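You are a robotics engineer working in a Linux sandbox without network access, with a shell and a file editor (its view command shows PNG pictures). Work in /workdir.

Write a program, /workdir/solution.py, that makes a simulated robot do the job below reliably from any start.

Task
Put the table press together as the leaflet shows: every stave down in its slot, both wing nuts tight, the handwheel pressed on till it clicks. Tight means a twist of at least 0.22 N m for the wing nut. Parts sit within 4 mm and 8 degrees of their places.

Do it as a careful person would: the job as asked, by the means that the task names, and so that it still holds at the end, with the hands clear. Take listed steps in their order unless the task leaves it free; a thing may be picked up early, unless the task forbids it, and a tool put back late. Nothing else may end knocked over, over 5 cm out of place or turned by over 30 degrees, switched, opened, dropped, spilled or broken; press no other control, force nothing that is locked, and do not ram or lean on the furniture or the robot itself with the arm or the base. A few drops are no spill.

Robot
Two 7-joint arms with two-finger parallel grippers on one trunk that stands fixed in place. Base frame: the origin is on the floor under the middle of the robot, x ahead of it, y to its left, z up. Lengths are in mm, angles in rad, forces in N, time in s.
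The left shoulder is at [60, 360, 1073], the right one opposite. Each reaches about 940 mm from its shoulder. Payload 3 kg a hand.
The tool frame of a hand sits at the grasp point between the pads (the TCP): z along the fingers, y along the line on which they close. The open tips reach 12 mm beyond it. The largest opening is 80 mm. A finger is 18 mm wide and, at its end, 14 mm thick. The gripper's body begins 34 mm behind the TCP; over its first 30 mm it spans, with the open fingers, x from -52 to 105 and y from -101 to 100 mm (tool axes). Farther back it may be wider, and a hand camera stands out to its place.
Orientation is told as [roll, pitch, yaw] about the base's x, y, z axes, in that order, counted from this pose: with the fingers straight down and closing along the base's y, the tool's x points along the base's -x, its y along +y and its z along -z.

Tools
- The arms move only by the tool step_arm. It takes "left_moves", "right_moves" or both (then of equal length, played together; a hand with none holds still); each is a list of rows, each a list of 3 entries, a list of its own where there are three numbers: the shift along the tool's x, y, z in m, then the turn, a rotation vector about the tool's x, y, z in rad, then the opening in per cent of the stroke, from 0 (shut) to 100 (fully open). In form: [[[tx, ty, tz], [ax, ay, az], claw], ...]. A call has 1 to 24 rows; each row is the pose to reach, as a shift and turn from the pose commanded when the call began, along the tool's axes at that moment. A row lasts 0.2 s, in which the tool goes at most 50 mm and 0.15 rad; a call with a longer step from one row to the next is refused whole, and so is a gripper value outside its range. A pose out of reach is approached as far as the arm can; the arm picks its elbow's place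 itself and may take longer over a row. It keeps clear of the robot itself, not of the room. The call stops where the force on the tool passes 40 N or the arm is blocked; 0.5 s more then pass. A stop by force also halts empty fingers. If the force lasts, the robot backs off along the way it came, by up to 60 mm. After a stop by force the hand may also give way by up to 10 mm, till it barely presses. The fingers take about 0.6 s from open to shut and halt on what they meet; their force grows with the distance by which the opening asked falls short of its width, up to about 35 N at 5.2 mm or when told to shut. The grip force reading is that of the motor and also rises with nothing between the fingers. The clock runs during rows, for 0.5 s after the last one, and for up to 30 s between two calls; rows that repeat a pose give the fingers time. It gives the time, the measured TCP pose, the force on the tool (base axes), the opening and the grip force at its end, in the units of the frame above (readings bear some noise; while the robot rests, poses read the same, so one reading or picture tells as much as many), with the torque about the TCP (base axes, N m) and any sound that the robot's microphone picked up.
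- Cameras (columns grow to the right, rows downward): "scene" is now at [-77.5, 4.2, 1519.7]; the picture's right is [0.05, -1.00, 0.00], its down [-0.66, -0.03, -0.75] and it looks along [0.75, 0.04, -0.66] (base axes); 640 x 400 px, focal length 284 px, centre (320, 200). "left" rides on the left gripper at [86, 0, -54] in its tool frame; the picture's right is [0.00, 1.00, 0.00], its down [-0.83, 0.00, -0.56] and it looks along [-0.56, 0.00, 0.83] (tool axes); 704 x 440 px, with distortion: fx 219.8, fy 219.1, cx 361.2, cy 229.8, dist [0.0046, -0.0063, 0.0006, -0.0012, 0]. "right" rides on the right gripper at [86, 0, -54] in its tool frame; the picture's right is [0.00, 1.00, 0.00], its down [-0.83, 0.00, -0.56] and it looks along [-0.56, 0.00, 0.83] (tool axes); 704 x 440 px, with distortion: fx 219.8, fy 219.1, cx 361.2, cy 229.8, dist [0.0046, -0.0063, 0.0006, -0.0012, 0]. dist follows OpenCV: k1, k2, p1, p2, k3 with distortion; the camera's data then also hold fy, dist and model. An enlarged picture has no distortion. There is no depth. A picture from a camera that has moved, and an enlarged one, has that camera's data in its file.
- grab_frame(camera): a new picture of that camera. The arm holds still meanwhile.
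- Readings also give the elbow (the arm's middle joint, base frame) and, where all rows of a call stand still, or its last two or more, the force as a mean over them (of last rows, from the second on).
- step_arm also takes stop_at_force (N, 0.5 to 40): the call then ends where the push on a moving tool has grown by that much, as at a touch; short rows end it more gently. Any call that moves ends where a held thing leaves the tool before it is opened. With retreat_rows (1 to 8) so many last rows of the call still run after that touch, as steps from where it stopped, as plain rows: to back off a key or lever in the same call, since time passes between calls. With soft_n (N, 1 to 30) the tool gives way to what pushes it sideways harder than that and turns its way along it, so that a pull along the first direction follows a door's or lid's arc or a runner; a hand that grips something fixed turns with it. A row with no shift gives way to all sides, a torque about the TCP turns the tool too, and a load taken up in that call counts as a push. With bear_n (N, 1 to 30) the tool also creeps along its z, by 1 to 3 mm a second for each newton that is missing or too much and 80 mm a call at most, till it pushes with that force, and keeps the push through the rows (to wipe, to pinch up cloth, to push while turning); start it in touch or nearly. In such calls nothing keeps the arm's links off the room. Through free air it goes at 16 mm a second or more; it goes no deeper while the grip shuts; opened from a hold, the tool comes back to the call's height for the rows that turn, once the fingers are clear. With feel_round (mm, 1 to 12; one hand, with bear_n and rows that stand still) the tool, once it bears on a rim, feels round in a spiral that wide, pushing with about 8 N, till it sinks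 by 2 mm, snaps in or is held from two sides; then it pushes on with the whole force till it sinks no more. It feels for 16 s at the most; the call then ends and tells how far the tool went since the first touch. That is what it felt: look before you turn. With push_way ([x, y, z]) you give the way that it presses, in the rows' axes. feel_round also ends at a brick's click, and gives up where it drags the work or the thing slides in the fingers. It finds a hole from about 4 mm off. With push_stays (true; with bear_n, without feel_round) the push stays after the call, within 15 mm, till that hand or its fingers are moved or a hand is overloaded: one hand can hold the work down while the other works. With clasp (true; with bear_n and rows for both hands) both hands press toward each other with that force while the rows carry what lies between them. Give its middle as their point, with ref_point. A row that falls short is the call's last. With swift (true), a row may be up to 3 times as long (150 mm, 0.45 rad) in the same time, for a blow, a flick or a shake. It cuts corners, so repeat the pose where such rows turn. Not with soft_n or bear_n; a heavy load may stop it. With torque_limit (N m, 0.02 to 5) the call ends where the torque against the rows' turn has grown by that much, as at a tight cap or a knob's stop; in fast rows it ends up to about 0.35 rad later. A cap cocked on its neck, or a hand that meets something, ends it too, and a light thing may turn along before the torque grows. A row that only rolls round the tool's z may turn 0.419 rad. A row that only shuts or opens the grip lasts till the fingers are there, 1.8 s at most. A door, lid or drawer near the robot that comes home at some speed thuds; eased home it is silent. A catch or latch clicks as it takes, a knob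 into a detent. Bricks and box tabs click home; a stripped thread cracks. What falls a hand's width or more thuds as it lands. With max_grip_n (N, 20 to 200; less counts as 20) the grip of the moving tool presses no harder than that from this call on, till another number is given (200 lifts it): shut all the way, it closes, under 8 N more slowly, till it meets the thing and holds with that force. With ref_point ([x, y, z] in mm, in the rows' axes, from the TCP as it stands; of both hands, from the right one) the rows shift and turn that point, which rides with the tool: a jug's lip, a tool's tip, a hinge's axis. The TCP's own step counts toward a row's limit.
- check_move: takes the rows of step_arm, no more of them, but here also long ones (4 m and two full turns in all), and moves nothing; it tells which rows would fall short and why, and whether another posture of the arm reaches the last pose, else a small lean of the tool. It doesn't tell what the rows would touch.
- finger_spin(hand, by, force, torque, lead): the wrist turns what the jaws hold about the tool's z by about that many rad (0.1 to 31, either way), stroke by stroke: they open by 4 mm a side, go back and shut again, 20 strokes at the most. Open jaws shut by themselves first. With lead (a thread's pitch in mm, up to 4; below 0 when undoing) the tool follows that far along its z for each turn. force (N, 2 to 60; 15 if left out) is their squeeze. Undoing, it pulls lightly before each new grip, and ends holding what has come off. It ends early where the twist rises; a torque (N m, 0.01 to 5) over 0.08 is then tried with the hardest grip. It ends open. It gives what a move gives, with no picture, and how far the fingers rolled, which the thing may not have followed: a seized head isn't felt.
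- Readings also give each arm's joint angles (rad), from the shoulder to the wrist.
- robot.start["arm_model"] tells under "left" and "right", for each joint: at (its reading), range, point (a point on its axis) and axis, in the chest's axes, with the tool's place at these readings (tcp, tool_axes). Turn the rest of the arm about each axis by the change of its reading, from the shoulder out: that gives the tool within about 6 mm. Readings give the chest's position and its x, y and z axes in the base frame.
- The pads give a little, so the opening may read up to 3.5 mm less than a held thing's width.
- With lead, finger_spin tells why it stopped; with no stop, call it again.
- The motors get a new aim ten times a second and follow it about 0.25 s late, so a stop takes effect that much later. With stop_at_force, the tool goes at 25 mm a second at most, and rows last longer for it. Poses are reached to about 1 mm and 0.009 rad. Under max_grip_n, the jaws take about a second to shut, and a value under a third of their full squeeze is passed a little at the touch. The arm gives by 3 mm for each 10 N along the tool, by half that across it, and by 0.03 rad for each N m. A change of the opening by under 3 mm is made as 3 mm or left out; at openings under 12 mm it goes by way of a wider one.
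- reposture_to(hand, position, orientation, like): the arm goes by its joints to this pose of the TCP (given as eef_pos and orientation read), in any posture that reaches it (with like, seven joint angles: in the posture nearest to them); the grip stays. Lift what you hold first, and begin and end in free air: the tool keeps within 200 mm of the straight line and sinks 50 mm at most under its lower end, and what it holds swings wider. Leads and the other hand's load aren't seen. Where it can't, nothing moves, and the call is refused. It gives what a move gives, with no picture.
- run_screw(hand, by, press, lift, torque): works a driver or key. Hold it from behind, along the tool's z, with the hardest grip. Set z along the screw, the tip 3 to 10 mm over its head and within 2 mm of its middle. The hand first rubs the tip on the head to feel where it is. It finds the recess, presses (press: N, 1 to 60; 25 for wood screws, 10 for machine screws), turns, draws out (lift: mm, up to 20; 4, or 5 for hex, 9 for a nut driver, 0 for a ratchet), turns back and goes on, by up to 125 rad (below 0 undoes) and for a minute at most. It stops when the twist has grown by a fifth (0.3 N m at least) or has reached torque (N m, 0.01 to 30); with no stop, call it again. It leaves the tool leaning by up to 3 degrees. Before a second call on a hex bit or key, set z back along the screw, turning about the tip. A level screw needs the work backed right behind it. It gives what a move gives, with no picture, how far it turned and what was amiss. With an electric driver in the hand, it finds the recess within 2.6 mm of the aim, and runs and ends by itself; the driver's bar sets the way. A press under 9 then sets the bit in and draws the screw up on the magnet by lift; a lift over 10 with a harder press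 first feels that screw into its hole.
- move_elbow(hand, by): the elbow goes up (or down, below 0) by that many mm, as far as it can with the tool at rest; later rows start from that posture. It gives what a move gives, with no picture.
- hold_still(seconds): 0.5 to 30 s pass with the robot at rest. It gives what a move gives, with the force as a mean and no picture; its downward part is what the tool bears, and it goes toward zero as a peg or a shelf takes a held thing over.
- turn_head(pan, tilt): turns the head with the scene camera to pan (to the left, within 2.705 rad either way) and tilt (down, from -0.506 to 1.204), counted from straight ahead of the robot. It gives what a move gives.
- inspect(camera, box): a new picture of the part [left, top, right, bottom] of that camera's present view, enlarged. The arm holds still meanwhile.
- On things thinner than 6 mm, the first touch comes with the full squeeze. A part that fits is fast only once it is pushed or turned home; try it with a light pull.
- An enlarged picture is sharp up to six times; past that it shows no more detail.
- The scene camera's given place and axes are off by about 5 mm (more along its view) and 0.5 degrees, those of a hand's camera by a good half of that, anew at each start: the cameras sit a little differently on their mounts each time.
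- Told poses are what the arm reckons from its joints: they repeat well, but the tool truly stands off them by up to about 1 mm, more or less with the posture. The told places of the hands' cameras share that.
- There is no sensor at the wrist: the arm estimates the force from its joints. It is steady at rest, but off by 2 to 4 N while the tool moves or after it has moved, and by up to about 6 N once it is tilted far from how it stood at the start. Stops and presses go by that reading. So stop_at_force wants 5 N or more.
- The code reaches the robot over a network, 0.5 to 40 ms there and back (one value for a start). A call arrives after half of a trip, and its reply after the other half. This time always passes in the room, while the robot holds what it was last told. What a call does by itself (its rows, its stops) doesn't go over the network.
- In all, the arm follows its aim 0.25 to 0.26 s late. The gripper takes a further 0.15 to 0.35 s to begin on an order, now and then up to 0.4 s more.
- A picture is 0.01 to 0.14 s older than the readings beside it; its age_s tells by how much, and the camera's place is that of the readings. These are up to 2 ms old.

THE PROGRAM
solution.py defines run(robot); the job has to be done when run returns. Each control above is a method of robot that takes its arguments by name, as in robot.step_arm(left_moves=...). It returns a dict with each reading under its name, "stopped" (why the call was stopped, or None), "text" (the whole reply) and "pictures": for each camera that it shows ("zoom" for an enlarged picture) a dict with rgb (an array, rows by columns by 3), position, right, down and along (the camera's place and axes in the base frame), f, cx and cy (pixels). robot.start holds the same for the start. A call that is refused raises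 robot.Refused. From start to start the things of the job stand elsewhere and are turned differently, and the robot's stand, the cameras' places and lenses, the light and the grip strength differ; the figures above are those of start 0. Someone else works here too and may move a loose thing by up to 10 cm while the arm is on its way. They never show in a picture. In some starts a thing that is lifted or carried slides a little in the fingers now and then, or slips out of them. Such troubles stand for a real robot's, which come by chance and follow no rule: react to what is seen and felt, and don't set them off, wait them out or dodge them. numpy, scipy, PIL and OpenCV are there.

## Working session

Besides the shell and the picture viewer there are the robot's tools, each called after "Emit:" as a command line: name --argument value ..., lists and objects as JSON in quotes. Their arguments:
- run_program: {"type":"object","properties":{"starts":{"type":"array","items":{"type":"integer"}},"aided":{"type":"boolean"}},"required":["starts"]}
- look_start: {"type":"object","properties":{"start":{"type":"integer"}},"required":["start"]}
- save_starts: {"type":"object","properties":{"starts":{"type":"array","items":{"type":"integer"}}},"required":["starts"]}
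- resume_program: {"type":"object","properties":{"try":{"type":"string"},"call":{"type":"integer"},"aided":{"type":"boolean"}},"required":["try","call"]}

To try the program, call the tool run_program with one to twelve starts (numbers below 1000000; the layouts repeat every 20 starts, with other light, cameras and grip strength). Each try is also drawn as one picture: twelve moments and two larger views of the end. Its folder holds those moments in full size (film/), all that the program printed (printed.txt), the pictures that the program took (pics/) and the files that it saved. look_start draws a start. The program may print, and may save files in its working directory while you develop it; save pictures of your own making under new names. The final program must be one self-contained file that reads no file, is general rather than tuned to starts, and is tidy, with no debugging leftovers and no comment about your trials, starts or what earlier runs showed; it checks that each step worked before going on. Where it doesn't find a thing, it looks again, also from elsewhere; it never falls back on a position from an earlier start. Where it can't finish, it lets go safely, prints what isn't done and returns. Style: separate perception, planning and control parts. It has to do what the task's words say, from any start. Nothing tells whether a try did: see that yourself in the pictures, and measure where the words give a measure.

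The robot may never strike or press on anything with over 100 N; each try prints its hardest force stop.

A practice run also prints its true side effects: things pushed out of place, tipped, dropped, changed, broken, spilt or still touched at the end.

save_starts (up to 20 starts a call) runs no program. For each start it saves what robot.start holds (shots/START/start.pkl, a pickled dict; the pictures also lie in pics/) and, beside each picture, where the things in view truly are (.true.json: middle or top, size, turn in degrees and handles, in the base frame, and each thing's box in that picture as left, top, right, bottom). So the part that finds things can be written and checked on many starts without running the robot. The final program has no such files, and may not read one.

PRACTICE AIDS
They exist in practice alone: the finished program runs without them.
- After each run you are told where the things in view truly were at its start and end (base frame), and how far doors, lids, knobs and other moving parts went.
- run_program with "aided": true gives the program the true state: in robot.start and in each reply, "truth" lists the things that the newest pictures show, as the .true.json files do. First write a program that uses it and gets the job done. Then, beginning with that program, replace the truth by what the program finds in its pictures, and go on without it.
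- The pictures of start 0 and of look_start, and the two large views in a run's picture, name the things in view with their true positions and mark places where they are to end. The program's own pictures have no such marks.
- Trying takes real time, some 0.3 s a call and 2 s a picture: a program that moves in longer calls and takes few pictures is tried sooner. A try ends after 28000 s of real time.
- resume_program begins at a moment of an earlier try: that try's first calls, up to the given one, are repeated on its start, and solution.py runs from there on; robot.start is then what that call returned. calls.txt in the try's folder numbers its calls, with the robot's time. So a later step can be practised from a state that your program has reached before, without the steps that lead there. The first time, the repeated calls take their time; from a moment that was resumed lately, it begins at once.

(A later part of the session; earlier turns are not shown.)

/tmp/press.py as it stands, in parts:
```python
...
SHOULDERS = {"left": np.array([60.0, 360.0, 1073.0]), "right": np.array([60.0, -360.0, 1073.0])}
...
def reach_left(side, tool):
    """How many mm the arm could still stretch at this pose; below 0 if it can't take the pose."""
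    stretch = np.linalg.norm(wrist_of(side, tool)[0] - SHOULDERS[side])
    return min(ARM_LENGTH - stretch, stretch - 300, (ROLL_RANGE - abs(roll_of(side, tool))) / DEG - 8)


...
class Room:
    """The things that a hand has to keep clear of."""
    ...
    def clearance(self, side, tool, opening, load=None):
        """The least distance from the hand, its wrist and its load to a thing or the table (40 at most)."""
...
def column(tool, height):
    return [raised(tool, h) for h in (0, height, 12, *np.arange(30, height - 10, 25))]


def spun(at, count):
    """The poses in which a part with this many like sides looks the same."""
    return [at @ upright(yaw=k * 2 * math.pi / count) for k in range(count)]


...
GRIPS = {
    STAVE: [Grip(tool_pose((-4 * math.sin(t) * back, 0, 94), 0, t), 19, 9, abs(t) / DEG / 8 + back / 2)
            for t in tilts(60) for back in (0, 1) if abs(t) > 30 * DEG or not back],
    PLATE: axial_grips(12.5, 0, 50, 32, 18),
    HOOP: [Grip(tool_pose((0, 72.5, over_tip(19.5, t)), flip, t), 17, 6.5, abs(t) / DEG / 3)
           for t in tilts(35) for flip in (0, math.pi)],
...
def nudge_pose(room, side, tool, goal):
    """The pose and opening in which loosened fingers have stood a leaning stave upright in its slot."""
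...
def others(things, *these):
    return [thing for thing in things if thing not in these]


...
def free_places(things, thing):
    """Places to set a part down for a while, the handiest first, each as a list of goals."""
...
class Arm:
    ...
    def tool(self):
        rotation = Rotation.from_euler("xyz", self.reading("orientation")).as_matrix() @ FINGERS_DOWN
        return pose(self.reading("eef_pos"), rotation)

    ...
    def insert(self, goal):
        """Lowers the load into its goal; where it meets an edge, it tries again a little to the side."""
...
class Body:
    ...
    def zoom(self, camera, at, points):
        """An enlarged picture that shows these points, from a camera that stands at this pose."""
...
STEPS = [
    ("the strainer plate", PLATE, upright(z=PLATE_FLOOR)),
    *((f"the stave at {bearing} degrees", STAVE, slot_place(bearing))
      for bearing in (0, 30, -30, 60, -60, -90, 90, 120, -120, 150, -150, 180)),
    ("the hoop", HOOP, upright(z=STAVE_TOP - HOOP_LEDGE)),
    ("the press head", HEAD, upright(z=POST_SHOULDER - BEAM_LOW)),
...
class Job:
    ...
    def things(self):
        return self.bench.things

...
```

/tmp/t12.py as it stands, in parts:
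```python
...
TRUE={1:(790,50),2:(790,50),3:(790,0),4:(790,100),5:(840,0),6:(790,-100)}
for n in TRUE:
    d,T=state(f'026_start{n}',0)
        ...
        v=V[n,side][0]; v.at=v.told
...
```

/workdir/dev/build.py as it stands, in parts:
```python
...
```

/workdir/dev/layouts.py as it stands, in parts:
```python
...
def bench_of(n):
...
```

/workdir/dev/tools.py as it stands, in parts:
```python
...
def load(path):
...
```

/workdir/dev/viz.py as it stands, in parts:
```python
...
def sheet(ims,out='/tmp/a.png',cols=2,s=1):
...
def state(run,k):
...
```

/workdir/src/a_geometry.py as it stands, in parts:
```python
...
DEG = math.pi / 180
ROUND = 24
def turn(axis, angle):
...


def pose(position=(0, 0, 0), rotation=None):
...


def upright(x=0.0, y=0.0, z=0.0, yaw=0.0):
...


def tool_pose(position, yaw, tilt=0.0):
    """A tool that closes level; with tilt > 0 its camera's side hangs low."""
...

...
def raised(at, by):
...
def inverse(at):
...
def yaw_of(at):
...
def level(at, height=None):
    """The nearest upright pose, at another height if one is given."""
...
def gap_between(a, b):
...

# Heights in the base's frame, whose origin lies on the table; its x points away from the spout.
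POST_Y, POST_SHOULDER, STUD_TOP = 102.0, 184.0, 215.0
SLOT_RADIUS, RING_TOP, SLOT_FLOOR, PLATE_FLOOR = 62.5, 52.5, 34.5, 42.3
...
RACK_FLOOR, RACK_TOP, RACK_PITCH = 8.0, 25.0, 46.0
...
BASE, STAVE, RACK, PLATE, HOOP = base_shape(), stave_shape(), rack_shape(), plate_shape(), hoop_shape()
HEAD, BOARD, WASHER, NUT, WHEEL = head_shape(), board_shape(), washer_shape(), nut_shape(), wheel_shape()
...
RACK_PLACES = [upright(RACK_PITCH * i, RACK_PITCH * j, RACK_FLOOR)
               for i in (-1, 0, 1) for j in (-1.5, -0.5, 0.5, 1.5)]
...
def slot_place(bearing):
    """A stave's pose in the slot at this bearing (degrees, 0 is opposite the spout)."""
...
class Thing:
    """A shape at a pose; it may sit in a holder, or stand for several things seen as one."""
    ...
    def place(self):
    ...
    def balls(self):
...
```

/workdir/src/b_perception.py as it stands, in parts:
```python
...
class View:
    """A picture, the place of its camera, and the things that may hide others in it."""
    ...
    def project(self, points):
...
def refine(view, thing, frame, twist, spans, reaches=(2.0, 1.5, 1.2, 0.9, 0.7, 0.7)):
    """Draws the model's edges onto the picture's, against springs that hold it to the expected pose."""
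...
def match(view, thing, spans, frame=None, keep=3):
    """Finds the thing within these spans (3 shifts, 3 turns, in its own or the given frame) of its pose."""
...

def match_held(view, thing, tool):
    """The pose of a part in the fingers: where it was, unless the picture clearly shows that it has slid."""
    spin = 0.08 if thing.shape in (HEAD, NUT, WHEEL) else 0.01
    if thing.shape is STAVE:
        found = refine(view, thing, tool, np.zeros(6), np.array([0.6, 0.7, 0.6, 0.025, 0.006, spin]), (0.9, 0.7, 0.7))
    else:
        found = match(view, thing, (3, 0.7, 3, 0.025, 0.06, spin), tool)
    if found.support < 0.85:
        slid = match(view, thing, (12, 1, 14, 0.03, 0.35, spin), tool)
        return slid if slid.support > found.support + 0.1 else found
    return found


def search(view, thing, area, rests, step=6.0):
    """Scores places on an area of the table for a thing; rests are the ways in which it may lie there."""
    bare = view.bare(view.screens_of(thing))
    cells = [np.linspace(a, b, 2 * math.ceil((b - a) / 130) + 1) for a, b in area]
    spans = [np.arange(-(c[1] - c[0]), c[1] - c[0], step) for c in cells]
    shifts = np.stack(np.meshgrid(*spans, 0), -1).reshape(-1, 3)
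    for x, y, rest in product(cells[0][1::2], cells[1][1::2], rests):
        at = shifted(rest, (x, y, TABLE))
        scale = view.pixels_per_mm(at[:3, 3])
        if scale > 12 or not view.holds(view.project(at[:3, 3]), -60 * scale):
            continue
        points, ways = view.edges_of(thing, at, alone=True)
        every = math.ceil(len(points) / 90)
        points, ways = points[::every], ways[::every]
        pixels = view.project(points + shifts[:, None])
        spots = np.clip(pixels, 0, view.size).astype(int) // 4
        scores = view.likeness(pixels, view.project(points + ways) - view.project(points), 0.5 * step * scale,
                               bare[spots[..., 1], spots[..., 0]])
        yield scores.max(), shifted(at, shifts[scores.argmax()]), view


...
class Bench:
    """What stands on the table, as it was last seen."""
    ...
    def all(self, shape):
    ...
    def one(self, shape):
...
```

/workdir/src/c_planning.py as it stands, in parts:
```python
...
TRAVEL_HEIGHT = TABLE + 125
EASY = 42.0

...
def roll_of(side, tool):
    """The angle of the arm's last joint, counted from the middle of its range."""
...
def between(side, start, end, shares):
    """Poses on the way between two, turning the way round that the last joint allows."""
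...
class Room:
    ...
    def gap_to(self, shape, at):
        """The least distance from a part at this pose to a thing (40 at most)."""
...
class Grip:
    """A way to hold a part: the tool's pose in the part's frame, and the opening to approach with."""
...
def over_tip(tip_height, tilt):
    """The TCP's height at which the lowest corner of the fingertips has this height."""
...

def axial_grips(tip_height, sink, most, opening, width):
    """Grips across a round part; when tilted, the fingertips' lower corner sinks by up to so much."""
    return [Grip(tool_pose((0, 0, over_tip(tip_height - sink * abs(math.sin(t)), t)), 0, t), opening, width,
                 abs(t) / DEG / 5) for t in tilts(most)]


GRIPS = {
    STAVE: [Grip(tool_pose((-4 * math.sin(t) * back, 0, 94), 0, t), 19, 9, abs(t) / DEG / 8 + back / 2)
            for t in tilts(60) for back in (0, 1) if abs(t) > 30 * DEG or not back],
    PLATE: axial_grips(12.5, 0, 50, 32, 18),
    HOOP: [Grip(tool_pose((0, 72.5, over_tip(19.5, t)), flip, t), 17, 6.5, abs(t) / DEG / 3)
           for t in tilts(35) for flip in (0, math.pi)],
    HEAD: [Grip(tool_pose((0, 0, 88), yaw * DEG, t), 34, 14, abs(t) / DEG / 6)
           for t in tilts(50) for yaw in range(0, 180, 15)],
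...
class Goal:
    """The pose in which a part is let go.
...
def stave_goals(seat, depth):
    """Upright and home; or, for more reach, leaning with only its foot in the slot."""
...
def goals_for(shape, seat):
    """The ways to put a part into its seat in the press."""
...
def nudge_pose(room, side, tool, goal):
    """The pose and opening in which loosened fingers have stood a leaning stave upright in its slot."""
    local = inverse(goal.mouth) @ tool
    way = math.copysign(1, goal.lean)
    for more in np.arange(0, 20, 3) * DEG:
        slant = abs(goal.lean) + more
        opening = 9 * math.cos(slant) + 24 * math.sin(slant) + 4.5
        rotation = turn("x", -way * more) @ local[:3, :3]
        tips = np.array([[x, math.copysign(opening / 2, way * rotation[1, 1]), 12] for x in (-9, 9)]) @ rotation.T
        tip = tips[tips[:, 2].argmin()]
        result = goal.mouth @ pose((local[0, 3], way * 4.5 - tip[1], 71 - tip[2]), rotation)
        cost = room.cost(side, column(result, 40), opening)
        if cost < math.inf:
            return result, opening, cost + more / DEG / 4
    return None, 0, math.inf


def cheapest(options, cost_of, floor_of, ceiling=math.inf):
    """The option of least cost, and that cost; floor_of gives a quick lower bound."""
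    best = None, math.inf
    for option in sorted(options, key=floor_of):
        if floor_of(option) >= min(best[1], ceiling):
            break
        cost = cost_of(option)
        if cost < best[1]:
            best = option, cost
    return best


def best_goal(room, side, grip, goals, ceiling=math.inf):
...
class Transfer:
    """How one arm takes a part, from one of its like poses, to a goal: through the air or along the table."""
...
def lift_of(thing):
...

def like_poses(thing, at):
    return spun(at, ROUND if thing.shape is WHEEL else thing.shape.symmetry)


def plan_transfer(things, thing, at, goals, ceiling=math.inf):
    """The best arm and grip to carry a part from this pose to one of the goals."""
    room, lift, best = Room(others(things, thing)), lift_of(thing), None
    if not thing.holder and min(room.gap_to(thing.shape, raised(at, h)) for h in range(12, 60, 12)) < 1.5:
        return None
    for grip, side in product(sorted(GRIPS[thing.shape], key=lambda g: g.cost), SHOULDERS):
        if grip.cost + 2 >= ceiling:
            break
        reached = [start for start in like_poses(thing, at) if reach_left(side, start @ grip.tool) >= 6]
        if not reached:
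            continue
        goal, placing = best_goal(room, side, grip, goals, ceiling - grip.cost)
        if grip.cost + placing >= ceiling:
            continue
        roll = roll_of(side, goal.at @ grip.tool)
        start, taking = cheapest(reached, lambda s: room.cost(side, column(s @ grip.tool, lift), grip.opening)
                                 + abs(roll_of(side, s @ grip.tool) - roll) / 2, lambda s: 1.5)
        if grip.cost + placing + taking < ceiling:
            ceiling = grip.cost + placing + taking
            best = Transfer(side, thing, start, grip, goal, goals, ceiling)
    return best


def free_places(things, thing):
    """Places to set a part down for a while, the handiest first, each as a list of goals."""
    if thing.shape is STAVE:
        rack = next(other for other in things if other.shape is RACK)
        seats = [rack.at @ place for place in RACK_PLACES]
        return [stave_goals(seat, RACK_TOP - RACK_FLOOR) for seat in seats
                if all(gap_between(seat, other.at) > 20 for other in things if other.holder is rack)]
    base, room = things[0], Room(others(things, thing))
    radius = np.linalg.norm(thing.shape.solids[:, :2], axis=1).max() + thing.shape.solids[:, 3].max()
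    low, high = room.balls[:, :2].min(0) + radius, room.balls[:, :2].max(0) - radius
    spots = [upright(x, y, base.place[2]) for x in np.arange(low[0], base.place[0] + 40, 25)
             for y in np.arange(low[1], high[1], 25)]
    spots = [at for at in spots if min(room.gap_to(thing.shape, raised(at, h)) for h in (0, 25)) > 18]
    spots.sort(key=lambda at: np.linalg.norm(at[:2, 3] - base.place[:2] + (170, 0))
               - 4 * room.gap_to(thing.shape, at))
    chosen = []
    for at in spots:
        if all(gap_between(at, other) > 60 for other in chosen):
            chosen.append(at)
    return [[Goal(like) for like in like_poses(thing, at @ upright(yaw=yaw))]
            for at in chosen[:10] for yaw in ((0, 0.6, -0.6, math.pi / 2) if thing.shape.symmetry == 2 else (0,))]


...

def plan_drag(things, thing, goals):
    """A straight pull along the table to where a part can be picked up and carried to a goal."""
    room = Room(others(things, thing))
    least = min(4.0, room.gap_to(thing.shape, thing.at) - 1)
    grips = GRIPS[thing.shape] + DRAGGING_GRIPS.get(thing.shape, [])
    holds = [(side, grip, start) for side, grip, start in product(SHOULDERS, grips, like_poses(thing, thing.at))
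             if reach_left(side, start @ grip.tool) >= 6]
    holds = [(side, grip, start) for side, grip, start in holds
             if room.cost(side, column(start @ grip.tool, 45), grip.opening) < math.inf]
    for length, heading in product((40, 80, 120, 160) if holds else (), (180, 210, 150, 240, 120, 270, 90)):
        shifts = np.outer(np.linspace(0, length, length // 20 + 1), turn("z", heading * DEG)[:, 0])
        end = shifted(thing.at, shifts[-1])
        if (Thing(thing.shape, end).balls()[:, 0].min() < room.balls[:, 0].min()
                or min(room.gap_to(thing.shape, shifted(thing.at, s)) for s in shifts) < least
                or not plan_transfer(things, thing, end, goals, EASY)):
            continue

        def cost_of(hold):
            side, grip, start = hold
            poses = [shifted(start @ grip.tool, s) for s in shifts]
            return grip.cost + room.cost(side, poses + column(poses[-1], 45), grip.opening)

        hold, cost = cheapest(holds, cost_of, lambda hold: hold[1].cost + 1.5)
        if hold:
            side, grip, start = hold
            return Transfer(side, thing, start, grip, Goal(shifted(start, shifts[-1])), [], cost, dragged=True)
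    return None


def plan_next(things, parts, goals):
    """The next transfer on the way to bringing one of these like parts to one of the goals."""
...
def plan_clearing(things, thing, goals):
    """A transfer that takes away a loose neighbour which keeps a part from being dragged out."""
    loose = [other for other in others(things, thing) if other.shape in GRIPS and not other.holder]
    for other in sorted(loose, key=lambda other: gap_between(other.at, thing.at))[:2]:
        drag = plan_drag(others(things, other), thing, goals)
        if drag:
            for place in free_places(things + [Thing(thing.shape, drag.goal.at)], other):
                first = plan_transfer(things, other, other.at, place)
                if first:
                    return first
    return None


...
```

```bash
cd /workdir && cat /tmp/t4.py; cat > /tmp/t13.py <<'E'
import sys; sys.path.insert(0,'/workdir/dev')
from viz import *
for n in (5,6):
    d,T=state(f'026_start{n}',0)
    print([(t.shape.name,t.place[:2].round()) for t in T if not t.holder])
    plate=[t for t in T if t.shape is PLATE][0]; room=Room(others(T,plate)); seat=T[0].at@upright(z=PLATE_FLOOR)
    for what,at,h in (('seat',seat,60),('start',plate.at,45)):
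      for side in SHOULDERS:
        rows=[]
        for g in GRIPS[PLATE]:
            for s in spun(at,24):
                ps=column(s@g.tool,h); r=min(reach_left(side,p) for p in ps)
                if r>0: rows.append((round(min(room.clearance(side,p,g.opening) for p in ps),1),round(r),round(math.degrees(math.asin(g.tool[0,2]))),round(yaw_of(s)/DEG)))
        print(n,what,side,sorted(rows)[::-1][:5])
    print(len(free_places(T,plate)),[p[0].at[:2,3].round() for p in free_places(T,plate)])
E
python3 /tmp/t13.py
```

```text
import sys; sys.path.insert(0,'/workdir/dev')
from layouts import *
def d(t):
    if t is None: return 'NONE'
    return f"{t.side[0]}{np.degrees(math.acos(-t.grip.tool[2,2])):.0f}"+(f"/{t.goal.lean/DEG:.0f}" if t.goal.lean else '')+f"({t.cost:.0f})"
for n in map(int,sys.argv[1:]):
    t0=time.time(); b=bench_of(n); base=b.one(BASE); B=base.at; out=[]
    steps=[('plate',PLATE,upright(z=PLATE_FLOOR))]+[(k,STAVE,slot_place(k)) for k in (0,30,-30,60,-60,-90,90,120,-120,150,-150,180)]+[('hoop',HOOP,upright(z=120.5)),('head',HEAD,upright(z=158))]+[('w',WASHER,upright(0,y,200)) for y in (102,-102)]+[('n',NUT,upright(0,y,204)) for y in (102,-102)]+[('wheel',WHEEL,upright(z=258))]
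    for name,shape,seat in steps:
        goals=goals_for(shape,B@seat); txt=f'{name}:'
        for k in range(4):
            parts=[p for p in b.all(shape) if p.holder is not base][:4]
            t=plan_next(b.things,parts,goals); txt+=d(t)
            if t is None or t.goals is goals: break
            txt+=('~' if t.dragged else '>')+f'{t.thing.shape.name[:5]}{t.goal.at[:2,3].round()}'
            t.thing.at=t.goal.at if shape is not STAVE else t.goals[0].at
            if shape is not STAVE: t.thing.holder=None
        p=t.thing if t else parts[0]; p.at=B@seat; p.holder=base; out.append(txt)
    print(n,' '.join(out),f'{time.time()-t0:.0f}s',flush=True)
[('base', array([841.,   0.])), ('rack', array([717., 180.])), ('board', array([ 726., -272.])), ('hoop', array([924., 247.])), ('handwheel', array([ 703., -100.])), ('strainer plate', array([847., 455.])), ('press head', array([ 930., -233.])), ('leaflet', array([1077.,   11.]))]
5 seat left [(np.float64(1.1), 38, -45, 180), (np.float64(-1.4), 34, -40, 180), (np.float64(-3.1), 34, 40, 0), (np.float64(-4.8), 28, 35, 0), (np.float64(-4.8), 28, -35, 180)]
5 seat right [(np.float64(1.1), 38, -45, 180), (np.float64(-1.4), 34, -40, 180), (np.float64(-3.1), 34, 40, 0), (np.float64(-4.8), 28, 35, 0), (np.float64(-4.8), 28, -35, 180)]
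5 start left [(np.float64(14.5), 83, 30, 14), (np.float64(14.5), 83, 30, -1), (np.float64(14.5), 78, 30, 29), (np.float64(14.5), 78, 30, -16), (np.float64(14.5), 74, 25, 14)]
5 start right []
0 []
[('base', array([ 791., -101.])), ('rack', array([671.,  59.])), ('board', array([ 705., -457.])), ('hoop', array([874.,  53.])), ('handwheel', array([ 634., -285.])), ('strainer plate', array([918., 290.])), ('press head', array([ 884., -359.])), ('leaflet', array([1022.,  -91.]))]
6 seat left [(np.float64(-0.7), 30, -45, -180), (np.float64(-1.4), 26, -40, -180), (np.float64(-3.1), 26, 40, 0), (np.float64(-4.8), 20, 35, 0), (np.float64(-4.8), 20, -35, -180)]
6 seat right [(np.float64(24.7), 43, 5, 60), (np.float64(24.7), 33, -5, 120), (np.float64(24.7), 30, 0, 120), (np.float64(24.7), 30, 0, 60), (np.float64(23.4), 30, 0, 135)]
6 start left [(np.float64(18.1), 30, -50, -180), (np.float64(18.1), 29, -45, -180), (np.float64(18.1), 28, -40, -180), (np.float64(18.1), 24, -35, -180), (np.float64(18.1), 20, -35, -165)]
6 start right []
1 [array([ 755., -304.])]
```

```bash
cd /workdir && cat > /tmp/t14.py <<'E'
import sys; sys.path.insert(0,'/workdir/dev')
from layouts import *
ims=[]
for n in (0,5,6,12,17,4):
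    p=load(f'/workdir/shots/{n}/pics/000_scene.png'); v=View(p,np.eye(4),[])
    xs,ys=np.arange(1350,400,-2.5),np.arange(900,-900,-2.5)
    P=np.stack([*np.meshgrid(xs,ys,indexing='ij'),np.full((len(xs),len(ys)),740.)],-1)
    im=cv2.remap(p['rgb'],v.project(P).astype('f4'),None,cv2.INTER_CUBIC)
    for x in range(500,1300,100): cv2.putText(im,str(x),(0,int((1350-x)/2.5)+4),0,.4,(255,255,0)); im[int((1350-x)/2.5),::6]=(0,255,255)
    for y in range(-800,900,200): cv2.putText(im,str(y),(int((900-y)/2.5)-10,375),0,.4,(255,255,0)); im[::6,int((900-y)/2.5)]=(0,255,255)
    cv2.putText(im,str(n),(40,20),0,.7,(255,255,0),2); ims.append(im)
sheet(ims,cols=2)
E
python3 /tmp/t14.py
cat > /tmp/t12b.py <<'E'
import sys; sys.path.insert(0,'/tmp'); import press
_m=press.match
def mm(v,t,s,*a,**k):
    m=_m(v,t,s,*a,**k); print('     ',t.shape.name,m.at[:3,3].round(1),round(press.yaw_of(m.at)/press.DEG,2),round(m.support,2),m.count); return m
press.match=mm
exec(open('/tmp/t12.py').read().replace("for n in TRUE:","for n in (1,4):"))
E
python3 /tmp/t12b.py
```

```text
      pads [ 523.5  -88.9 1176.3] -179.93 0.96 56
      base [790.5  50.9 740.7] 0.08 0.98 398
      base [790.5  50.8 740.7] 0.05 0.98 398
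      base [790.8  51.1 740.9] 0.05 0.97 433
      base [790.3  50.9 740.8] 0.02 0.98 390
1 right [790.26  51.42 740.57] r[ 0.01 -0.02  0.03] | [-1.31 -2.79 -0.43] r[0.15 0.09 0.1 ] || fixed [-2.36 -3.21 -0.03] r[0.17 0.08 0.11]
      pads [ 387.7  339.1 1087.2] -179.86 1.0 56
      base [798.4  40.1 740. ] 1.15 0.34 6
      base [798.4  40.1 740. ] 1.15 0.34 6
      base [799.3  40.4 740.3] 2.24 0.4 78
      base [791.5  50.3 740.4] 0.06 0.98 398
1 left [792.61  55.61 736.81] r[ 0.09 -0.01  2.03] | [-1.14  1.26 -0.16] r[ 0.29  1.35 -1.44] || fixed [-0.24  0.33 -3.34] r[0.09 0.01 0.02]
      pads [ 516.3  -34.8 1141.9] -179.81 0.96 56
      base [789.5 102.2 740.5] 0.13 0.97 394
      base [789.4 102.3 740.6] 0.16 0.97 394
      base [788.6 100.6 740.7] 0.25 0.91 432
      base [789.5 102.  740.1] 0.15 0.95 390
4 right [790.43 100.51 740.37] r[0.07 0.03 0.09] | [-2.33  1.02 -4.98] r[-0.15 -0.35 -0.14] || fixed [-2.29  0.5  -4.8 ] r[-0.15 -0.42 -0.12]
      pads [ 385.3  386.2 1160.8] -179.93 1.0 56
      base [798.  93. 740.] 1.15 0.0 0
      base [798.  93. 740.] 1.15 0.0 0
      base [798.  93. 740.] 1.15 0.0 0
      base [789.9  99.2 739.8] -0.09 0.98 398
4 left [788.47  99.16 740.62] r[-0.03  0.   -0.1 ] | [ 0.67 -0.45  5.41] r[0.02 0.16 0.09] || fixed [1.34 0.55 6.91] r[-0.04  0.27  0.  ]
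```

View /tmp/a.png

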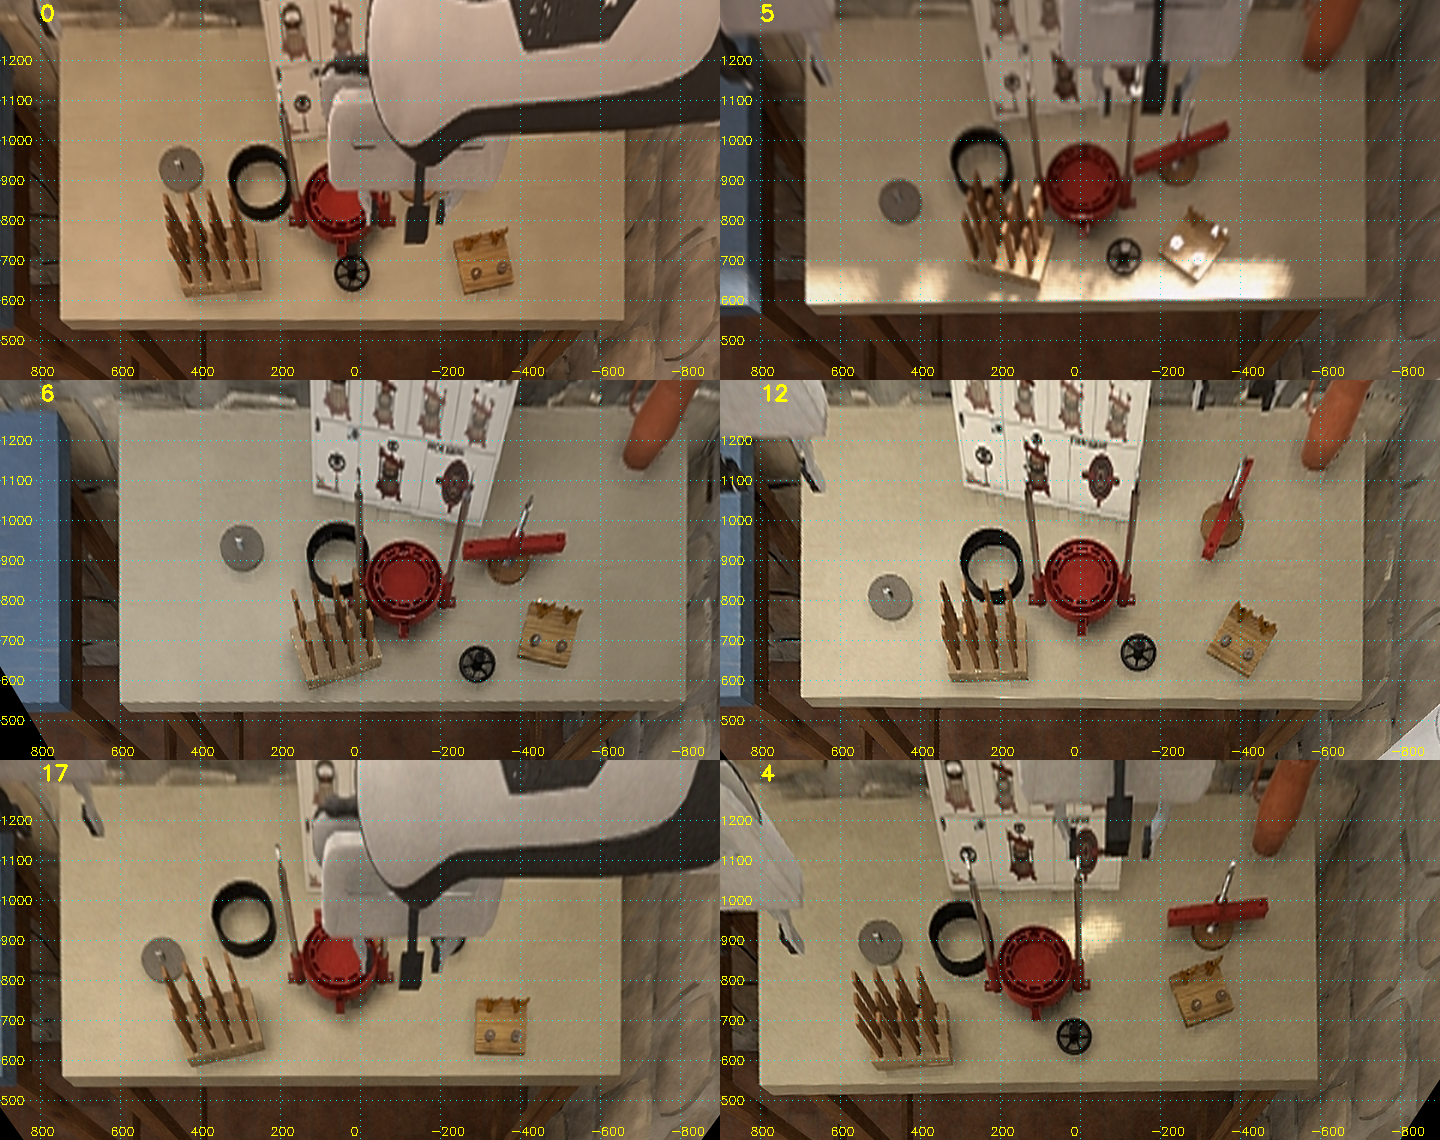

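```bash
cd /workdir && python3 - <<'E'
p='src/b_perception.py'; s=open(p).read()
a=s.index('def match_held('); b=s.index('def search(view')
s=s[:a]+'''def match_held(view, thing, tool):
    """The pose of a part in the fingers: where it was, unless the picture clearly shows that it has slid."""
    if thing.shape is STAVE and abs(thing.at[:3, 1] @ tool[:3, 1]) > 0.7:
        # Seen edge on, a stave shows how far it has slid along its length, and little else.
        frame, spans = pose(tool[:3, 3], thing.at[:3, :3]), np.array([0.3, 1.0, 1.0, 0.02, 0.003, 0.01])
        found, *slid = (refine(view, Thing(STAVE, thing.at @ upright(z=-by), includes=(thing,)), frame, np.zeros(6),
                               spans, (1.2, 0.9, 0.7, 0.7)) for by in (0, *np.arange(-9, 28, 1.5)))
        slid = max(slid, key=lambda m: (m.support - 0.5) * m.count)
    else:
        spin = 0.01 if thing.shape.symmetry == ROUND else 0.08
        found = match(view, thing, (3, 0.7, 3, 0.025, 0.06, spin), tool)
        slid = match(view, thing, (14, 1, 20, 0.03, 0.35, spin), tool) if found.support < 0.8 else found
    return slid if slid.support > found.support + 0.1 else found


'''+s[b:]
open(p,'w').write(s)

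p='src/a_geometry.py'; s=open(p).read()
s=s.replace("POST_Y, POST_SHOULDER, STUD_TOP =","TABLE_FRONT, TABLE_SIDE = -240.0, 700.0\nPOST_Y, POST_SHOULDER, STUD_TOP =")
s=s.replace("# Heights in the base's frame, whose origin lies on the table; its x points away from the spout.","# The base is fixed to the table.  Its frame has its origin on the table, and its x points away from the spout.")
open(p,'w').write(s)

p='src/c_planning.py'; s=open(p).read()
a=s.index('def axial_grips('); b=s.index('    HOOP: [Grip')
s=s[:a]+'''def axial_grips(tip_height, sink, most, opening, width):
    """Grips across a round part; when tilted, the fingertips' lower corner sinks by up to so much."""
    return [Grip(tool_pose((-back * math.sin(t), 0, over_tip(tip_height - sink * abs(math.sin(t)), t)), 0, t),
                 opening, width, abs(t) / DEG / 5 + back / 2)
            for t in tilts(most) for back in (0, 7) if abs(t) > 32 * DEG or not back]


GRIPS = {
    STAVE: [Grip(tool_pose((-back * math.sin(t), 0, height), 0, t), 19, 9, abs(t) / DEG / 8 + back / 8 + cost)
            for t in tilts(60) for back in (0, 4) if abs(t) > 30 * DEG or not back
            for height, cost in ((85, 0), (94, 3))],
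    PLATE: axial_grips(12.5, 0, 55, 32, 18),
'''+s[b:]
a=s.index('    low, high = room.balls[:, :2].min(0)'); b=s.index('    spots = [at for at in spots if min')
s=s[:a]+'''    spots = [level(base.at @ upright(x, y)) for x in np.arange(TABLE_FRONT + radius + 15, 40, 20)
             for y in np.arange(-TABLE_SIDE / 2, TABLE_SIDE / 2, 20)]
'''+s[b:]
s=s.replace("if (Thing(thing.shape, end).balls()[:, 0].min() < room.balls[:, 0].min()","if (Thing(thing.shape, end).balls()[:, 0].min() < things[0].place[0] + TABLE_FRONT + 15")
open(p,'w').write(s)
E
python3 dev/build.py - && cat > dev/plan_all.py <<'E'
"""python3 dev/plan_all.py RUN_startN|N ...: plans a whole layout offline"""
import sys; sys.path.insert(0,'/workdir/dev')
from layouts import *
def d(t):
    if t is None: return 'NONE'
    return f"{t.side[0]}{np.degrees(math.acos(-t.grip.tool[2,2])):.0f}"+(f"/{t.goal.lean/DEG:.0f}" if t.goal.lean else '')+(f"h{t.grip.tool[2,3]:.0f}" if t.thing.shape is STAVE and t.grip.tool[2,3]>90 else '')+f"({t.cost:.0f})"
only=[a[5:] for a in sys.argv if a.startswith('only=')]
for n in sys.argv[1:]:
    if '=' in n: continue
    t0=time.time()
    if n.isdigit(): b=bench_of(int(n))
    else: b=Bench(); b.things=state(n,0)[1]
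    base=b.one(BASE); B=base.at; out=[]
    for name,shape,seat in STEPS:
        goals=goals_for(shape,B@seat); txt=name.split()[-2 if shape is STAVE else -1]+':'; t=None
        for k in range(5):
            parts=[p for p in b.all(shape) if p.holder is not base][:4]
            if only and shape.name.split()[-1] not in only[0]: break
            t=plan_next(b.things,parts,goals); txt+=d(t)
            if t is None or t.goals is goals: break
            txt+=('~' if t.dragged else '>')+f'{t.thing.shape.name[:5]}{t.goal.at[:2,3].round()}'
            t.thing.at=t.goal.at if shape is not STAVE else t.goals[0].at
            if shape is not STAVE: t.thing.holder=None
        p=t.thing if t else parts[0]; p.at=B@seat; p.holder=base; out.append(txt)
    print(n,' '.join(out),f'{time.time()-t0:.0f}s',flush=True)
E
(python3 dev/plan_all.py 026_start5 > /tmp/p5.txt &  python3 dev/plan_all.py 026_start6 026_start1; wait; cat /tmp/p5.txt)
cat > /tmp/t15.py <<'E'
import sys; sys.path.insert(0,'/workdir/dev')
from viz import *
for n,k,tilt in ((1,2,5),(3,1,20),(2,7,60)):
    d,T=state(f'026_start{n}',k)
    print(n,[f[-12:-9] for f in sorted(glob.glob(f'/workdir/runs/026_start{n}/pics/*zoom.png'))][-14:])
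E
python3 /tmp/t15.py
```

```text
026_start6 plate:l30(12)>strai[ 619. -171.]r0(5) 0:r10/12(22) 30:r0/18(26) -30:r5/27(33) 60:r5/12(22) -60:r5h94(13) -90:r60(32) 90:l60(32) 120:r5(10) -120:r5(12) 150:r10(10) -150:r35h94(29) 180:NONE hoop:l15(17) head:r15(6) washer:r15(23) washer:r5(15) nut:r10(12) nut:r0(8) handwheel:r5(7) 101s
026_start1 plate:l25(12)>strai[619. 141.]l5(6) 0:l10/12(25) 30:l5/27(34) -30:l0/27(28) 60:l5h94(13) -60:l5/18(28) -90:l60(32) 90:l60(32) 120:l5(8) -120:l5(13) 150:l0(11) -150:l0(10) 180:l0(6) hoop:l5(13) head:r30(10) washer:l15(18) washer:r15(18) nut:l35(19) nut:r5(10) handwheel:l10(9) 48s
026_start5 plate:l40(30) 0:l20/24(43) 30:NONE -30:NONE 60:r10/27h94(41) -60:l10/27(37) -90:r60(32) 90:l60(32) 120:l20(11) -120:r20(16) 150:l20(20) -150:l15(14) 180:l15(10) hoop:l15(16) head:r35(11) washer:l40(32) washer:r30(24) nut:r0(13)>wing [663. -10.]l10(21) nut:r15(12) handwheel:r30(12) 80s
1 ['046', '057', '059', '068', '079', '081', '091', '095', '105', '108', '118', '122', '132', '134']
3 ['023', '030', '033', '037', '040', '041', '042', '046', '057', '060', '069', '076', '087', '089']
2 ['212', '214', '223', '227', '236', '239', '254', '257', '266', '269', '277', '280', '290', '292']
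```

```bash
cd /workdir && cat > /tmp/t16.py <<'E'
import sys; sys.path.insert(0,'/workdir/dev')
from viz import *
n,bearing=sys.argv[1],int(sys.argv[2])
d,T=state(n,0); base=T[0]; st=[t for t in T if t.shape is STAVE]
for name,shape,seat in STEPS:
    if f' {bearing} ' in name: break
    t=[t for t in T if t.shape is shape and t.holder is not base][0]; t.at=base.at@seat; t.holder=base
room=Room(T); goals=goals_for(STAVE,base.at@slot_place(bearing))
for side in SHOULDERS:
    rows=[]
    for g in GRIPS[STAVE]:
        for goal in goals:
            tool=goal.at@g.tool; ps=column(tool,goal.drop); r=min(reach_left(side,p) for p in ps)
            if r>-5:
                c=min(room.clearance(side,p,g.opening) for p in ps)
                rows.append((round(min(float(c),r/3),1),round(float(c),1),round(r),'tilt',round(math.degrees(math.asin(g.tool[0,2]))),'h',g.tool[2,3].item(),'lean',round(goal.lean/DEG),round(yaw_of(goal.at)/DEG),round(nudge_pose(room,side,tool,goal)[2],1) if goal.lean and c>0 else ''))
    print(side,*sorted(rows)[::-1][:6],sep='\n   ')
E
python3 /tmp/t16.py 026_start5 30;python3 /tmp/t16.py 026_start6 180
```

```text
left
   (np.float64(11.7), 13.8, 35, 'tilt', 25, 'h', 94.0, 'lean', 27, -60, inf)
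   (np.float64(10.0), 10.1, 30, 'tilt', 25, 'h', 94.0, 'lean', 24, -60, inf)
   (9.8, 9.8, 32, 'tilt', 25, 'h', 85.0, 'lean', 27, -60, inf)
   (np.float64(9.3), 13.4, 28, 'tilt', 20, 'h', 94.0, 'lean', 27, -60, inf)
   (8.6, 8.6, 41, 'tilt', 30, 'h', 94.0, 'lean', 27, -60, inf)
   (np.float64(8.3), 10.0, 25, 'tilt', 20, 'h', 85.0, 'lean', 27, -60, inf)
right
   (np.float64(3.6), 13.4, 11, 'tilt', 5, 'h', 94.0, 'lean', 27, -60, inf)
   (np.float64(3.6), 13.4, 11, 'tilt', -5, 'h', 94.0, 'lean', 27, 120, inf)
   (np.float64(3.6), 13.2, 11, 'tilt', 10, 'h', 94.0, 'lean', 27, -60, inf)
   (np.float64(3.6), 10.4, 11, 'tilt', -10, 'h', 94.0, 'lean', 27, 120, inf)
   (np.float64(3.3), 13.8, 10, 'tilt', 0, 'h', 94.0, 'lean', 27, 120, inf)
   (np.float64(3.3), 13.8, 10, 'tilt', 0, 'h', 94.0, 'lean', 27, -60, inf)
left
   (21.2, 21.2, 127, 'tilt', 35, 'h', 94.0, 'lean', -27, -90, np.float64(3.1))
   (20.9, 20.9, 121, 'tilt', 40, 'h', 94.0, 'lean', -27, -90, np.float64(3.3))
   (20.4, 20.4, 127, 'tilt', 35, 'h', 94.0, 'lean', -27, -90, np.float64(3.4))
   (20.4, 20.4, 116, 'tilt', 45, 'h', 94.0, 'lean', -27, -90, np.float64(6.0))
   (20.2, 20.2, 121, 'tilt', 40, 'h', 94.0, 'lean', -27, -90, np.float64(3.0))
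   (20.0, 20.0, 96, 'tilt', 0, 'h', 94.0, 'lean', -27, -90, np.float64(3.2))
right
   (21.2, 21.2, 138, 'tilt', -35, 'h', 94.0, 'lean', -27, 90, np.float64(3.1))
   (21.2, 21.2, 107, 'tilt', 35, 'h', 94.0, 'lean', -27, 90, np.float64(3.1))
   (20.9, 20.9, 127, 'tilt', -40, 'h', 94.0, 'lean', -27, 90, np.float64(3.4))
   (20.9, 20.9, 103, 'tilt', 40, 'h', 94.0, 'lean', -27, 90, np.float64(3.3))
   (20.4, 20.4, 139, 'tilt', -35, 'h', 94.0, 'lean', -27, 90, np.float64(3.4))
   (20.4, 20.4, 113, 'tilt', -45, 'h', 94.0, 'lean', -27, 90, np.float64(6.1))
```

```bash
cd /workdir && cat >> /tmp/t16.py <<'E'
if bearing==30:
  for side,tl,yaw in (('left',25,-60),('right',5,-60)):
    g=[g for g in GRIPS[STAVE] if round(math.degrees(math.asin(g.tool[0,2])))==tl][0]; goal=[x for x in goals if round(x.lean/DEG)==27 and round(yaw_of(x.at)/DEG)==yaw][0]
    tool=goal.at@g.tool; local = inverse(goal.mouth) @ tool; way=1
    for more in np.arange(0, 26, 3) * DEG:
        slant = abs(goal.lean) + more
        opening = 9 * math.cos(slant) + 24 * math.sin(slant) + 4.5
        rotation = turn("x", -way * more) @ local[:3, :3]
        tips = np.array([[x, math.copysign(opening / 2, way * rotation[1, 1]), 12] for x in (-9, 9)]) @ rotation.T
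        tip = tips[tips[:, 2].argmin()]
        r = goal.mouth @ pose((local[0, 3], way * 4.5 - tip[1], 71 - tip[2]), rotation)
        print(side,round(more/DEG),r[:3,3],round(reach_left(side,r)),[(t.shape.name,t.place[:2].round().tolist(),round(Room([t]).clearance(side,r,opening))) for t in T if Room([t]).clearance(side,r,opening)<10])
else:
  d,T=state(n,0); st=[t for t in T if t.shape is STAVE]
  for s in st:
    room=Room([t for t in T if t.shape is not STAVE]); best={}
    for side in SHOULDERS:
        best[side]=min((round(room.cost(side,column(a@g.tool,115),19)+g.cost,1),round(math.degrees(math.asin(g.tool[0,2])))) for g in GRIPS[STAVE] for a in spun(s.at,2))
    print(s.place[:2].round(),best)
E
python3 /tmp/t16.py 026_start5 30 | tail -18;python3 /tmp/t16.py 026_start6 180 | tail -12
```

```text
left 0 [894.19  30.85 881.09] 11 [('base', [841.0, 0.0], -9), ('stave', [903.0, 0.0], 7)]
left 3 [893.68  30.55 881.49] 14 [('base', [841.0, 0.0], -7), ('stave', [903.0, 0.0], 7)]
left 6 [893.13  30.23 881.85] 17 [('base', [841.0, 0.0], -7), ('stave', [903.0, 0.0], 7)]
left 9 [892.52  29.89 882.18] 20 [('base', [841.0, 0.0], -7), ('stave', [903.0, 0.0], 7)]
left 12 [891.88  29.51 882.48] 22 [('base', [841.0, 0.0], -7), ('stave', [903.0, 0.0], 7)]
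left 15 [891.19  29.12 882.72] 24 [('base', [841.0, 0.0], -6), ('stave', [903.0, 0.0], 7)]
left 18 [890.46  28.7  882.92] 26 [('base', [841.0, 0.0], -7), ('stave', [903.0, 0.0], 7)]
left 21 [889.69  28.25 883.05] 28 [('base', [841.0, 0.0], -7), ('stave', [903.0, 0.0], 7)]
left 24 [888.9   27.8  883.13] 29 [('base', [841.0, 0.0], -7), ('stave', [903.0, 0.0], 7)]
right 0 [894.96  31.29 879.37] -31 [('base', [841.0, 0.0], -8), ('stave', [903.0, 0.0], 8)]
right 3 [894.53  31.04 879.81] -24 [('base', [841.0, 0.0], -7), ('stave', [903.0, 0.0], 8)]
right 6 [894.04  30.76 880.22] -18 [('base', [841.0, 0.0], -6), ('stave', [903.0, 0.0], 8)]
right 9 [893.51  30.46 880.61] -12 [('base', [841.0, 0.0], -4), ('stave', [903.0, 0.0], 8)]
right 12 [892.94  30.12 880.97] -7 [('base', [841.0, 0.0], -2), ('stave', [903.0, 0.0], 8)]
right 15 [892.31  29.76 881.28] -2 [('base', [841.0, 0.0], 1), ('stave', [903.0, 0.0], 8)]
right 18 [891.65  29.38 881.55] 2 [('base', [841.0, 0.0], 4), ('stave', [903.0, 0.0], 8)]
right 21 [890.95  28.98 881.76] 5 [('base', [841.0, 0.0], 6), ('stave', [903.0, 0.0], 8)]
right 24 [890.21  28.55 881.91] 7 [('base', [841.0, 0.0], 9), ('stave', [903.0, 0.0], 8)]
[649. -21.] {'left': (np.float64(1.4), 0), 'right': (np.float64(1.2), 0)}
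[634.  23.] {'left': (np.float64(1.3), 0), 'right': (np.float64(1.2), 0)}
[620.  66.] {'left': (np.float64(1.4), 0), 'right': (np.float64(1.2), 0)}
[605. 110.] {'left': (np.float64(1.4), 0), 'right': (np.float64(1.3), 0)}
[693.  -6.] {'left': (np.float64(1.5), 0), 'right': (np.float64(1.4), 0)}
[678.  37.] {'left': (np.float64(1.4), 0), 'right': (np.float64(1.4), 0)}
[663.  81.] {'left': (np.float64(1.4), 0), 'right': (np.float64(1.5), 0)}
[648. 125.] {'left': (np.float64(1.3), 0), 'right': (np.float64(1.8), 0)}
[736.   9.] {'left': (np.float64(5.3), -5), 'right': (np.float64(5.8), -5)}
[722.  52.] {'left': (np.float64(3.3), -10), 'right': (np.float64(3.4), 10)}
[707.  96.] {'left': (np.float64(3.1), -5), 'right': (np.float64(3.4), 10)}
[692. 139.] {'left': (np.float64(1.3), 0), 'right': (np.float64(3.3), -10)}
```

```bash
cd /workdir && python3 - <<'E'
p='src/c_planning.py'; s=open(p).read()
s=s.replace("    for more in np.arange(0, 20, 3) * DEG:\n","    for more in np.arange(0, 31, 3) * DEG:\n")
s=s.replace("cost = room.cost(side, column(result, 40), opening)\n","cost = room.cost(side, column(result, 40) + between(side, tool, result, [0.5]), opening)\n")
open(p,'w').write(s)
E
python3 dev/build.py - ; cat > /tmp/t17.py <<'E'
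import sys; sys.path.insert(0,'/workdir/dev')
from viz import *
d,T=state('026_start6',0); base=T[0]; st=[t for t in T if t.shape is STAVE]
last=st[8]; rest=[s for s in st if s is not last]
for name,shape,seat in STEPS[:12]:
    t=[t for t in T if t.shape is shape and t.holder is not base and t is not last][0]; t.at=base.at@seat; t.holder=base
for side in SHOULDERS:
  rows=[]
  for g in GRIPS[STAVE]:
    for a in spun(last.at,2):
        ps=column(a@g.tool,115); r=min(reach_left(side,p) for p in ps)
        if r>0:
            c=min((round(min(Room([t]).clearance(side,p,19) for p in ps)),t.shape.name) for t in others(T,last))
            rows.append((c,round(r),round(math.degrees(math.asin(g.tool[0,2]))),g.tool[2,3].item(),round(yaw_of(a)/DEG)))
  print(side,sorted(rows)[::-1][:6])
print(plan_transfer(T,last,last.at,goals_for(STAVE,base.at@slot_place(180))))
E
python3 dev/plan_all.py 026_start5 only=stave & python3 /tmp/t17.py; wait
```

```text
left [((0, 'stave'), 52, -5, 94.0, -161), ((0, 'base'), 52, 5, 94.0, 19), ((0, 'base'), 39, 0, 94.0, 19), ((0, 'base'), 39, 0, 94.0, -161), ((-1, 'stave'), 64, -10, 94.0, -161), ((-1, 'stave'), 62, 10, 94.0, 19)]
right [((0, 'stave'), 31, -5, 94.0, -161), ((0, 'base'), 49, 5, 94.0, 19), ((0, 'base'), 31, 0, 94.0, 19), ((0, 'base'), 31, 0, 94.0, -161), ((-1, 'stave'), 67, 10, 94.0, 19), ((-1, 'stave'), 31, -10, 94.0, -161)]
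None
026_start5 plate: 0:l20/24(43) 30:r5/27h94(44) -30:l0/27h94(42) 60:l0(7)>stave[654. 126.]r15/27(37) -60:l10/27(37) -90:r60(32) 90:l60(32) 120:l20(11) -120:r20(16) 150:l20(20) -150:l15(14) 180:l15(10) hoop: head: washer: washer: nut: nut: handwheel: 90s
```

```bash
cd /workdir && python3 - <<'E'
p='src/c_planning.py'; s=open(p).read()
a=s.index('def like_poses('); b=s.index('def plan_drag(')
s=s[:a]+'''def like_poses(thing, at):
    return spun(at, ROUND if thing.shape is WHEEL else thing.shape.symmetry)


def plan_transfer(things, sources, goals, ceiling=math.inf):
    """The best part, arm and grip for one of the goals; sources are like parts with their poses, by preference."""
    rooms = {thing: Room(others(things, thing)) for thing, _ in sources}
    starts = [(thing, start, 3.0 * rank) for rank, (thing, at) in enumerate(sources) for start in like_poses(thing, at)
              if thing.holder or min(rooms[thing].gap_to(thing.shape, raised(at, h)) for h in (12, 24, 36, 48)) > 1.5]
    part, best = sources[0][0], None
    room = rooms[part] if len(sources) == 1 else Room(things)
    for grip, side in product(sorted(GRIPS[part.shape], key=lambda g: g.cost), SHOULDERS):
        if grip.cost + 2 >= ceiling:
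            break
        reached = [start for start in starts if reach_left(side, start[1] @ grip.tool) >= 6]
        goal, placing = best_goal(room, side, grip, goals if reached else [], ceiling - grip.cost)
        if grip.cost + placing >= ceiling:
            continue

        def cost_of(start):
            tool = start[1] @ grip.tool
            rolling = abs(roll_of(side, tool) - roll_of(side, goal.at @ grip.tool))
            return start[2] + rolling / 2 + rooms[start[0]].cost(side, column(tool, lift_of(part)), grip.opening)

        start, taking = cheapest(reached, cost_of, lambda start: start[2] + 1.5, ceiling - grip.cost - placing)
        if grip.cost + placing + taking < ceiling:
            ceiling = grip.cost + placing + taking
            best = Transfer(side, *start[:2], grip, goal, goals, ceiling - start[2])
    return best


def rack_places(things):
    """The rack's empty slots, each as a list of goals."""
    rack = next(other for other in things if other.shape is RACK)
    seats = [rack.at @ place for place in RACK_PLACES]
    return [stave_goals(seat, RACK_TOP - RACK_FLOOR) for seat in seats
            if all(gap_between(seat, other.at) > 20 for other in things if other.holder is rack)]


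def table_places(things, thing):
    """Free places on the table to set a part down for a while, the handiest first, each as a list of goals."""
    base, room = things[0], Room(others(things, thing))
    radius = np.linalg.norm(thing.shape.balls[:, :2], axis=1).max()
    spots = [level(base.at @ upright(x, y)) for x in np.arange(TABLE_FRONT + max(radius + 15, 60), 40, 20)
             for y in np.arange(-TABLE_SIDE / 2, TABLE_SIDE / 2, 20)]
    spots = [at for at in spots if min(room.gap_to(thing.shape, raised(at, h)) for h in (0, 25)) > 18]
    spots.sort(key=lambda at: np.linalg.norm(at[:2, 3] - base.place[:2] + (170, 0))
               - 4 * room.gap_to(thing.shape, at))
    chosen = []
    for at in spots:
        if all(gap_between(at, other) > 60 for other in chosen):
            chosen.append(at)
    return [[Goal(like) for like in like_poses(thing, at @ upright(yaw=yaw))]
            for at in chosen[:10] for yaw in ((0, 0.6, -0.6, math.pi / 2) if thing.shape.symmetry == 2 else (0,))]


def plan_relay(things, thing, goals, ceiling):
    """The first of two transfers that bring a part to a goal by way of a free place."""
    for place in rack_places(things) if thing.shape is STAVE else table_places(things, thing):
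        first = plan_transfer(things, [(thing, thing.at)], place, EASY)
        if first and plan_transfer(things, [(thing, place[0].at)], goals, ceiling):
            return first
    return None


'''+s[b:]
s=s.replace("or not plan_transfer(things, thing, end, goals, EASY)):","or not plan_transfer(things, [(thing, end)], goals, EASY)):")
s=s.replace('''    best = None
    for part in parts:
        best = plan_transfer(things, part, part.at, goals, best.cost - 1 if best else math.inf) or best
    if best and best.cost < EASY:
        return best
    for part in parts:
''','''    best = plan_transfer(things, [(part, part.at) for part in parts], goals)
    if best and best.cost < EASY:
        return best
    for part in parts[:2]:
''')
s=s.replace("for place in free_places(things + [Thing(thing.shape, drag.goal.at)], other):\n                first = plan_transfer(things, other, other.at, place)","for place in table_places(things + [Thing(thing.shape, drag.goal.at)], other):\n                first = plan_transfer(things, [(other, other.at)], place)")
s=s.replace("EASY = 42.0","EASY = 46.0")
open(p,'w').write(s)
p='dev/plan_all.py'; s=open(p).read()
s=s.replace("parts=[p for p in b.all(shape) if p.holder is not base][:4]","parts=sorted([p for p in b.all(shape) if p.holder is not base],key=lambda p:gap_between(p.at,B))")
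open(p,'w').write(s)
E
python3 dev/build.py - ; (python3 dev/plan_all.py 026_start5 > /tmp/p5.txt &  python3 dev/plan_all.py 026_start6 026_start1; wait; cat /tmp/p5.txt)
```

```text
026_start6 plate:l30(12)>strai[ 619. -171.]r0(5) 0:r15/9(22) 30:r5/15(28) -30:r5/27(33) 60:r5/12(26) -60:r5h94(13) -90:r60(32) 90:l60(32) 120:r5(14) -120:r5(11) 150:r5(10) -150:r0(7) 180:r0(6) hoop:l15(17) head:r15(6) washer:r15(23) washer:r5(15) nut:r10(12) nut:r0(8) handwheel:r5(7) 29s
026_start1 plate:l25(12)>strai[619. 141.]l5(6) 0:l10/12(26) 30:l5/27(34) -30:l0/27(28) 60:l5h94(15) -60:l5/18(28) -90:l60(32) 90:l60(32) 120:l5(12) -120:l5(10) 150:l0(11) -150:l0(6) 180:l0(6) hoop:l5(13) head:r30(10) washer:l15(18) washer:r15(18) nut:l35(19) nut:r5(10) handwheel:l10(9) 17s
026_start5 plate:l40(30) 0:r20/24(45) 30:r5/27h94(44) -30:l0/27h94(43) 60:r10/27h94(40) -60:l10/27h94(40) -90:r60(32) 90:l45/15h94(44) 120:l20(15) -120:l20(14) 150:l0/-9(20) -150:l15(14) 180:l15(10) hoop:l15(16) head:r35(11) washer:l40(32) washer:r30(24) nut:r0(13)>wing [661. -10.]l10(21) nut:r15(12) handwheel:r30(12) 34s
```

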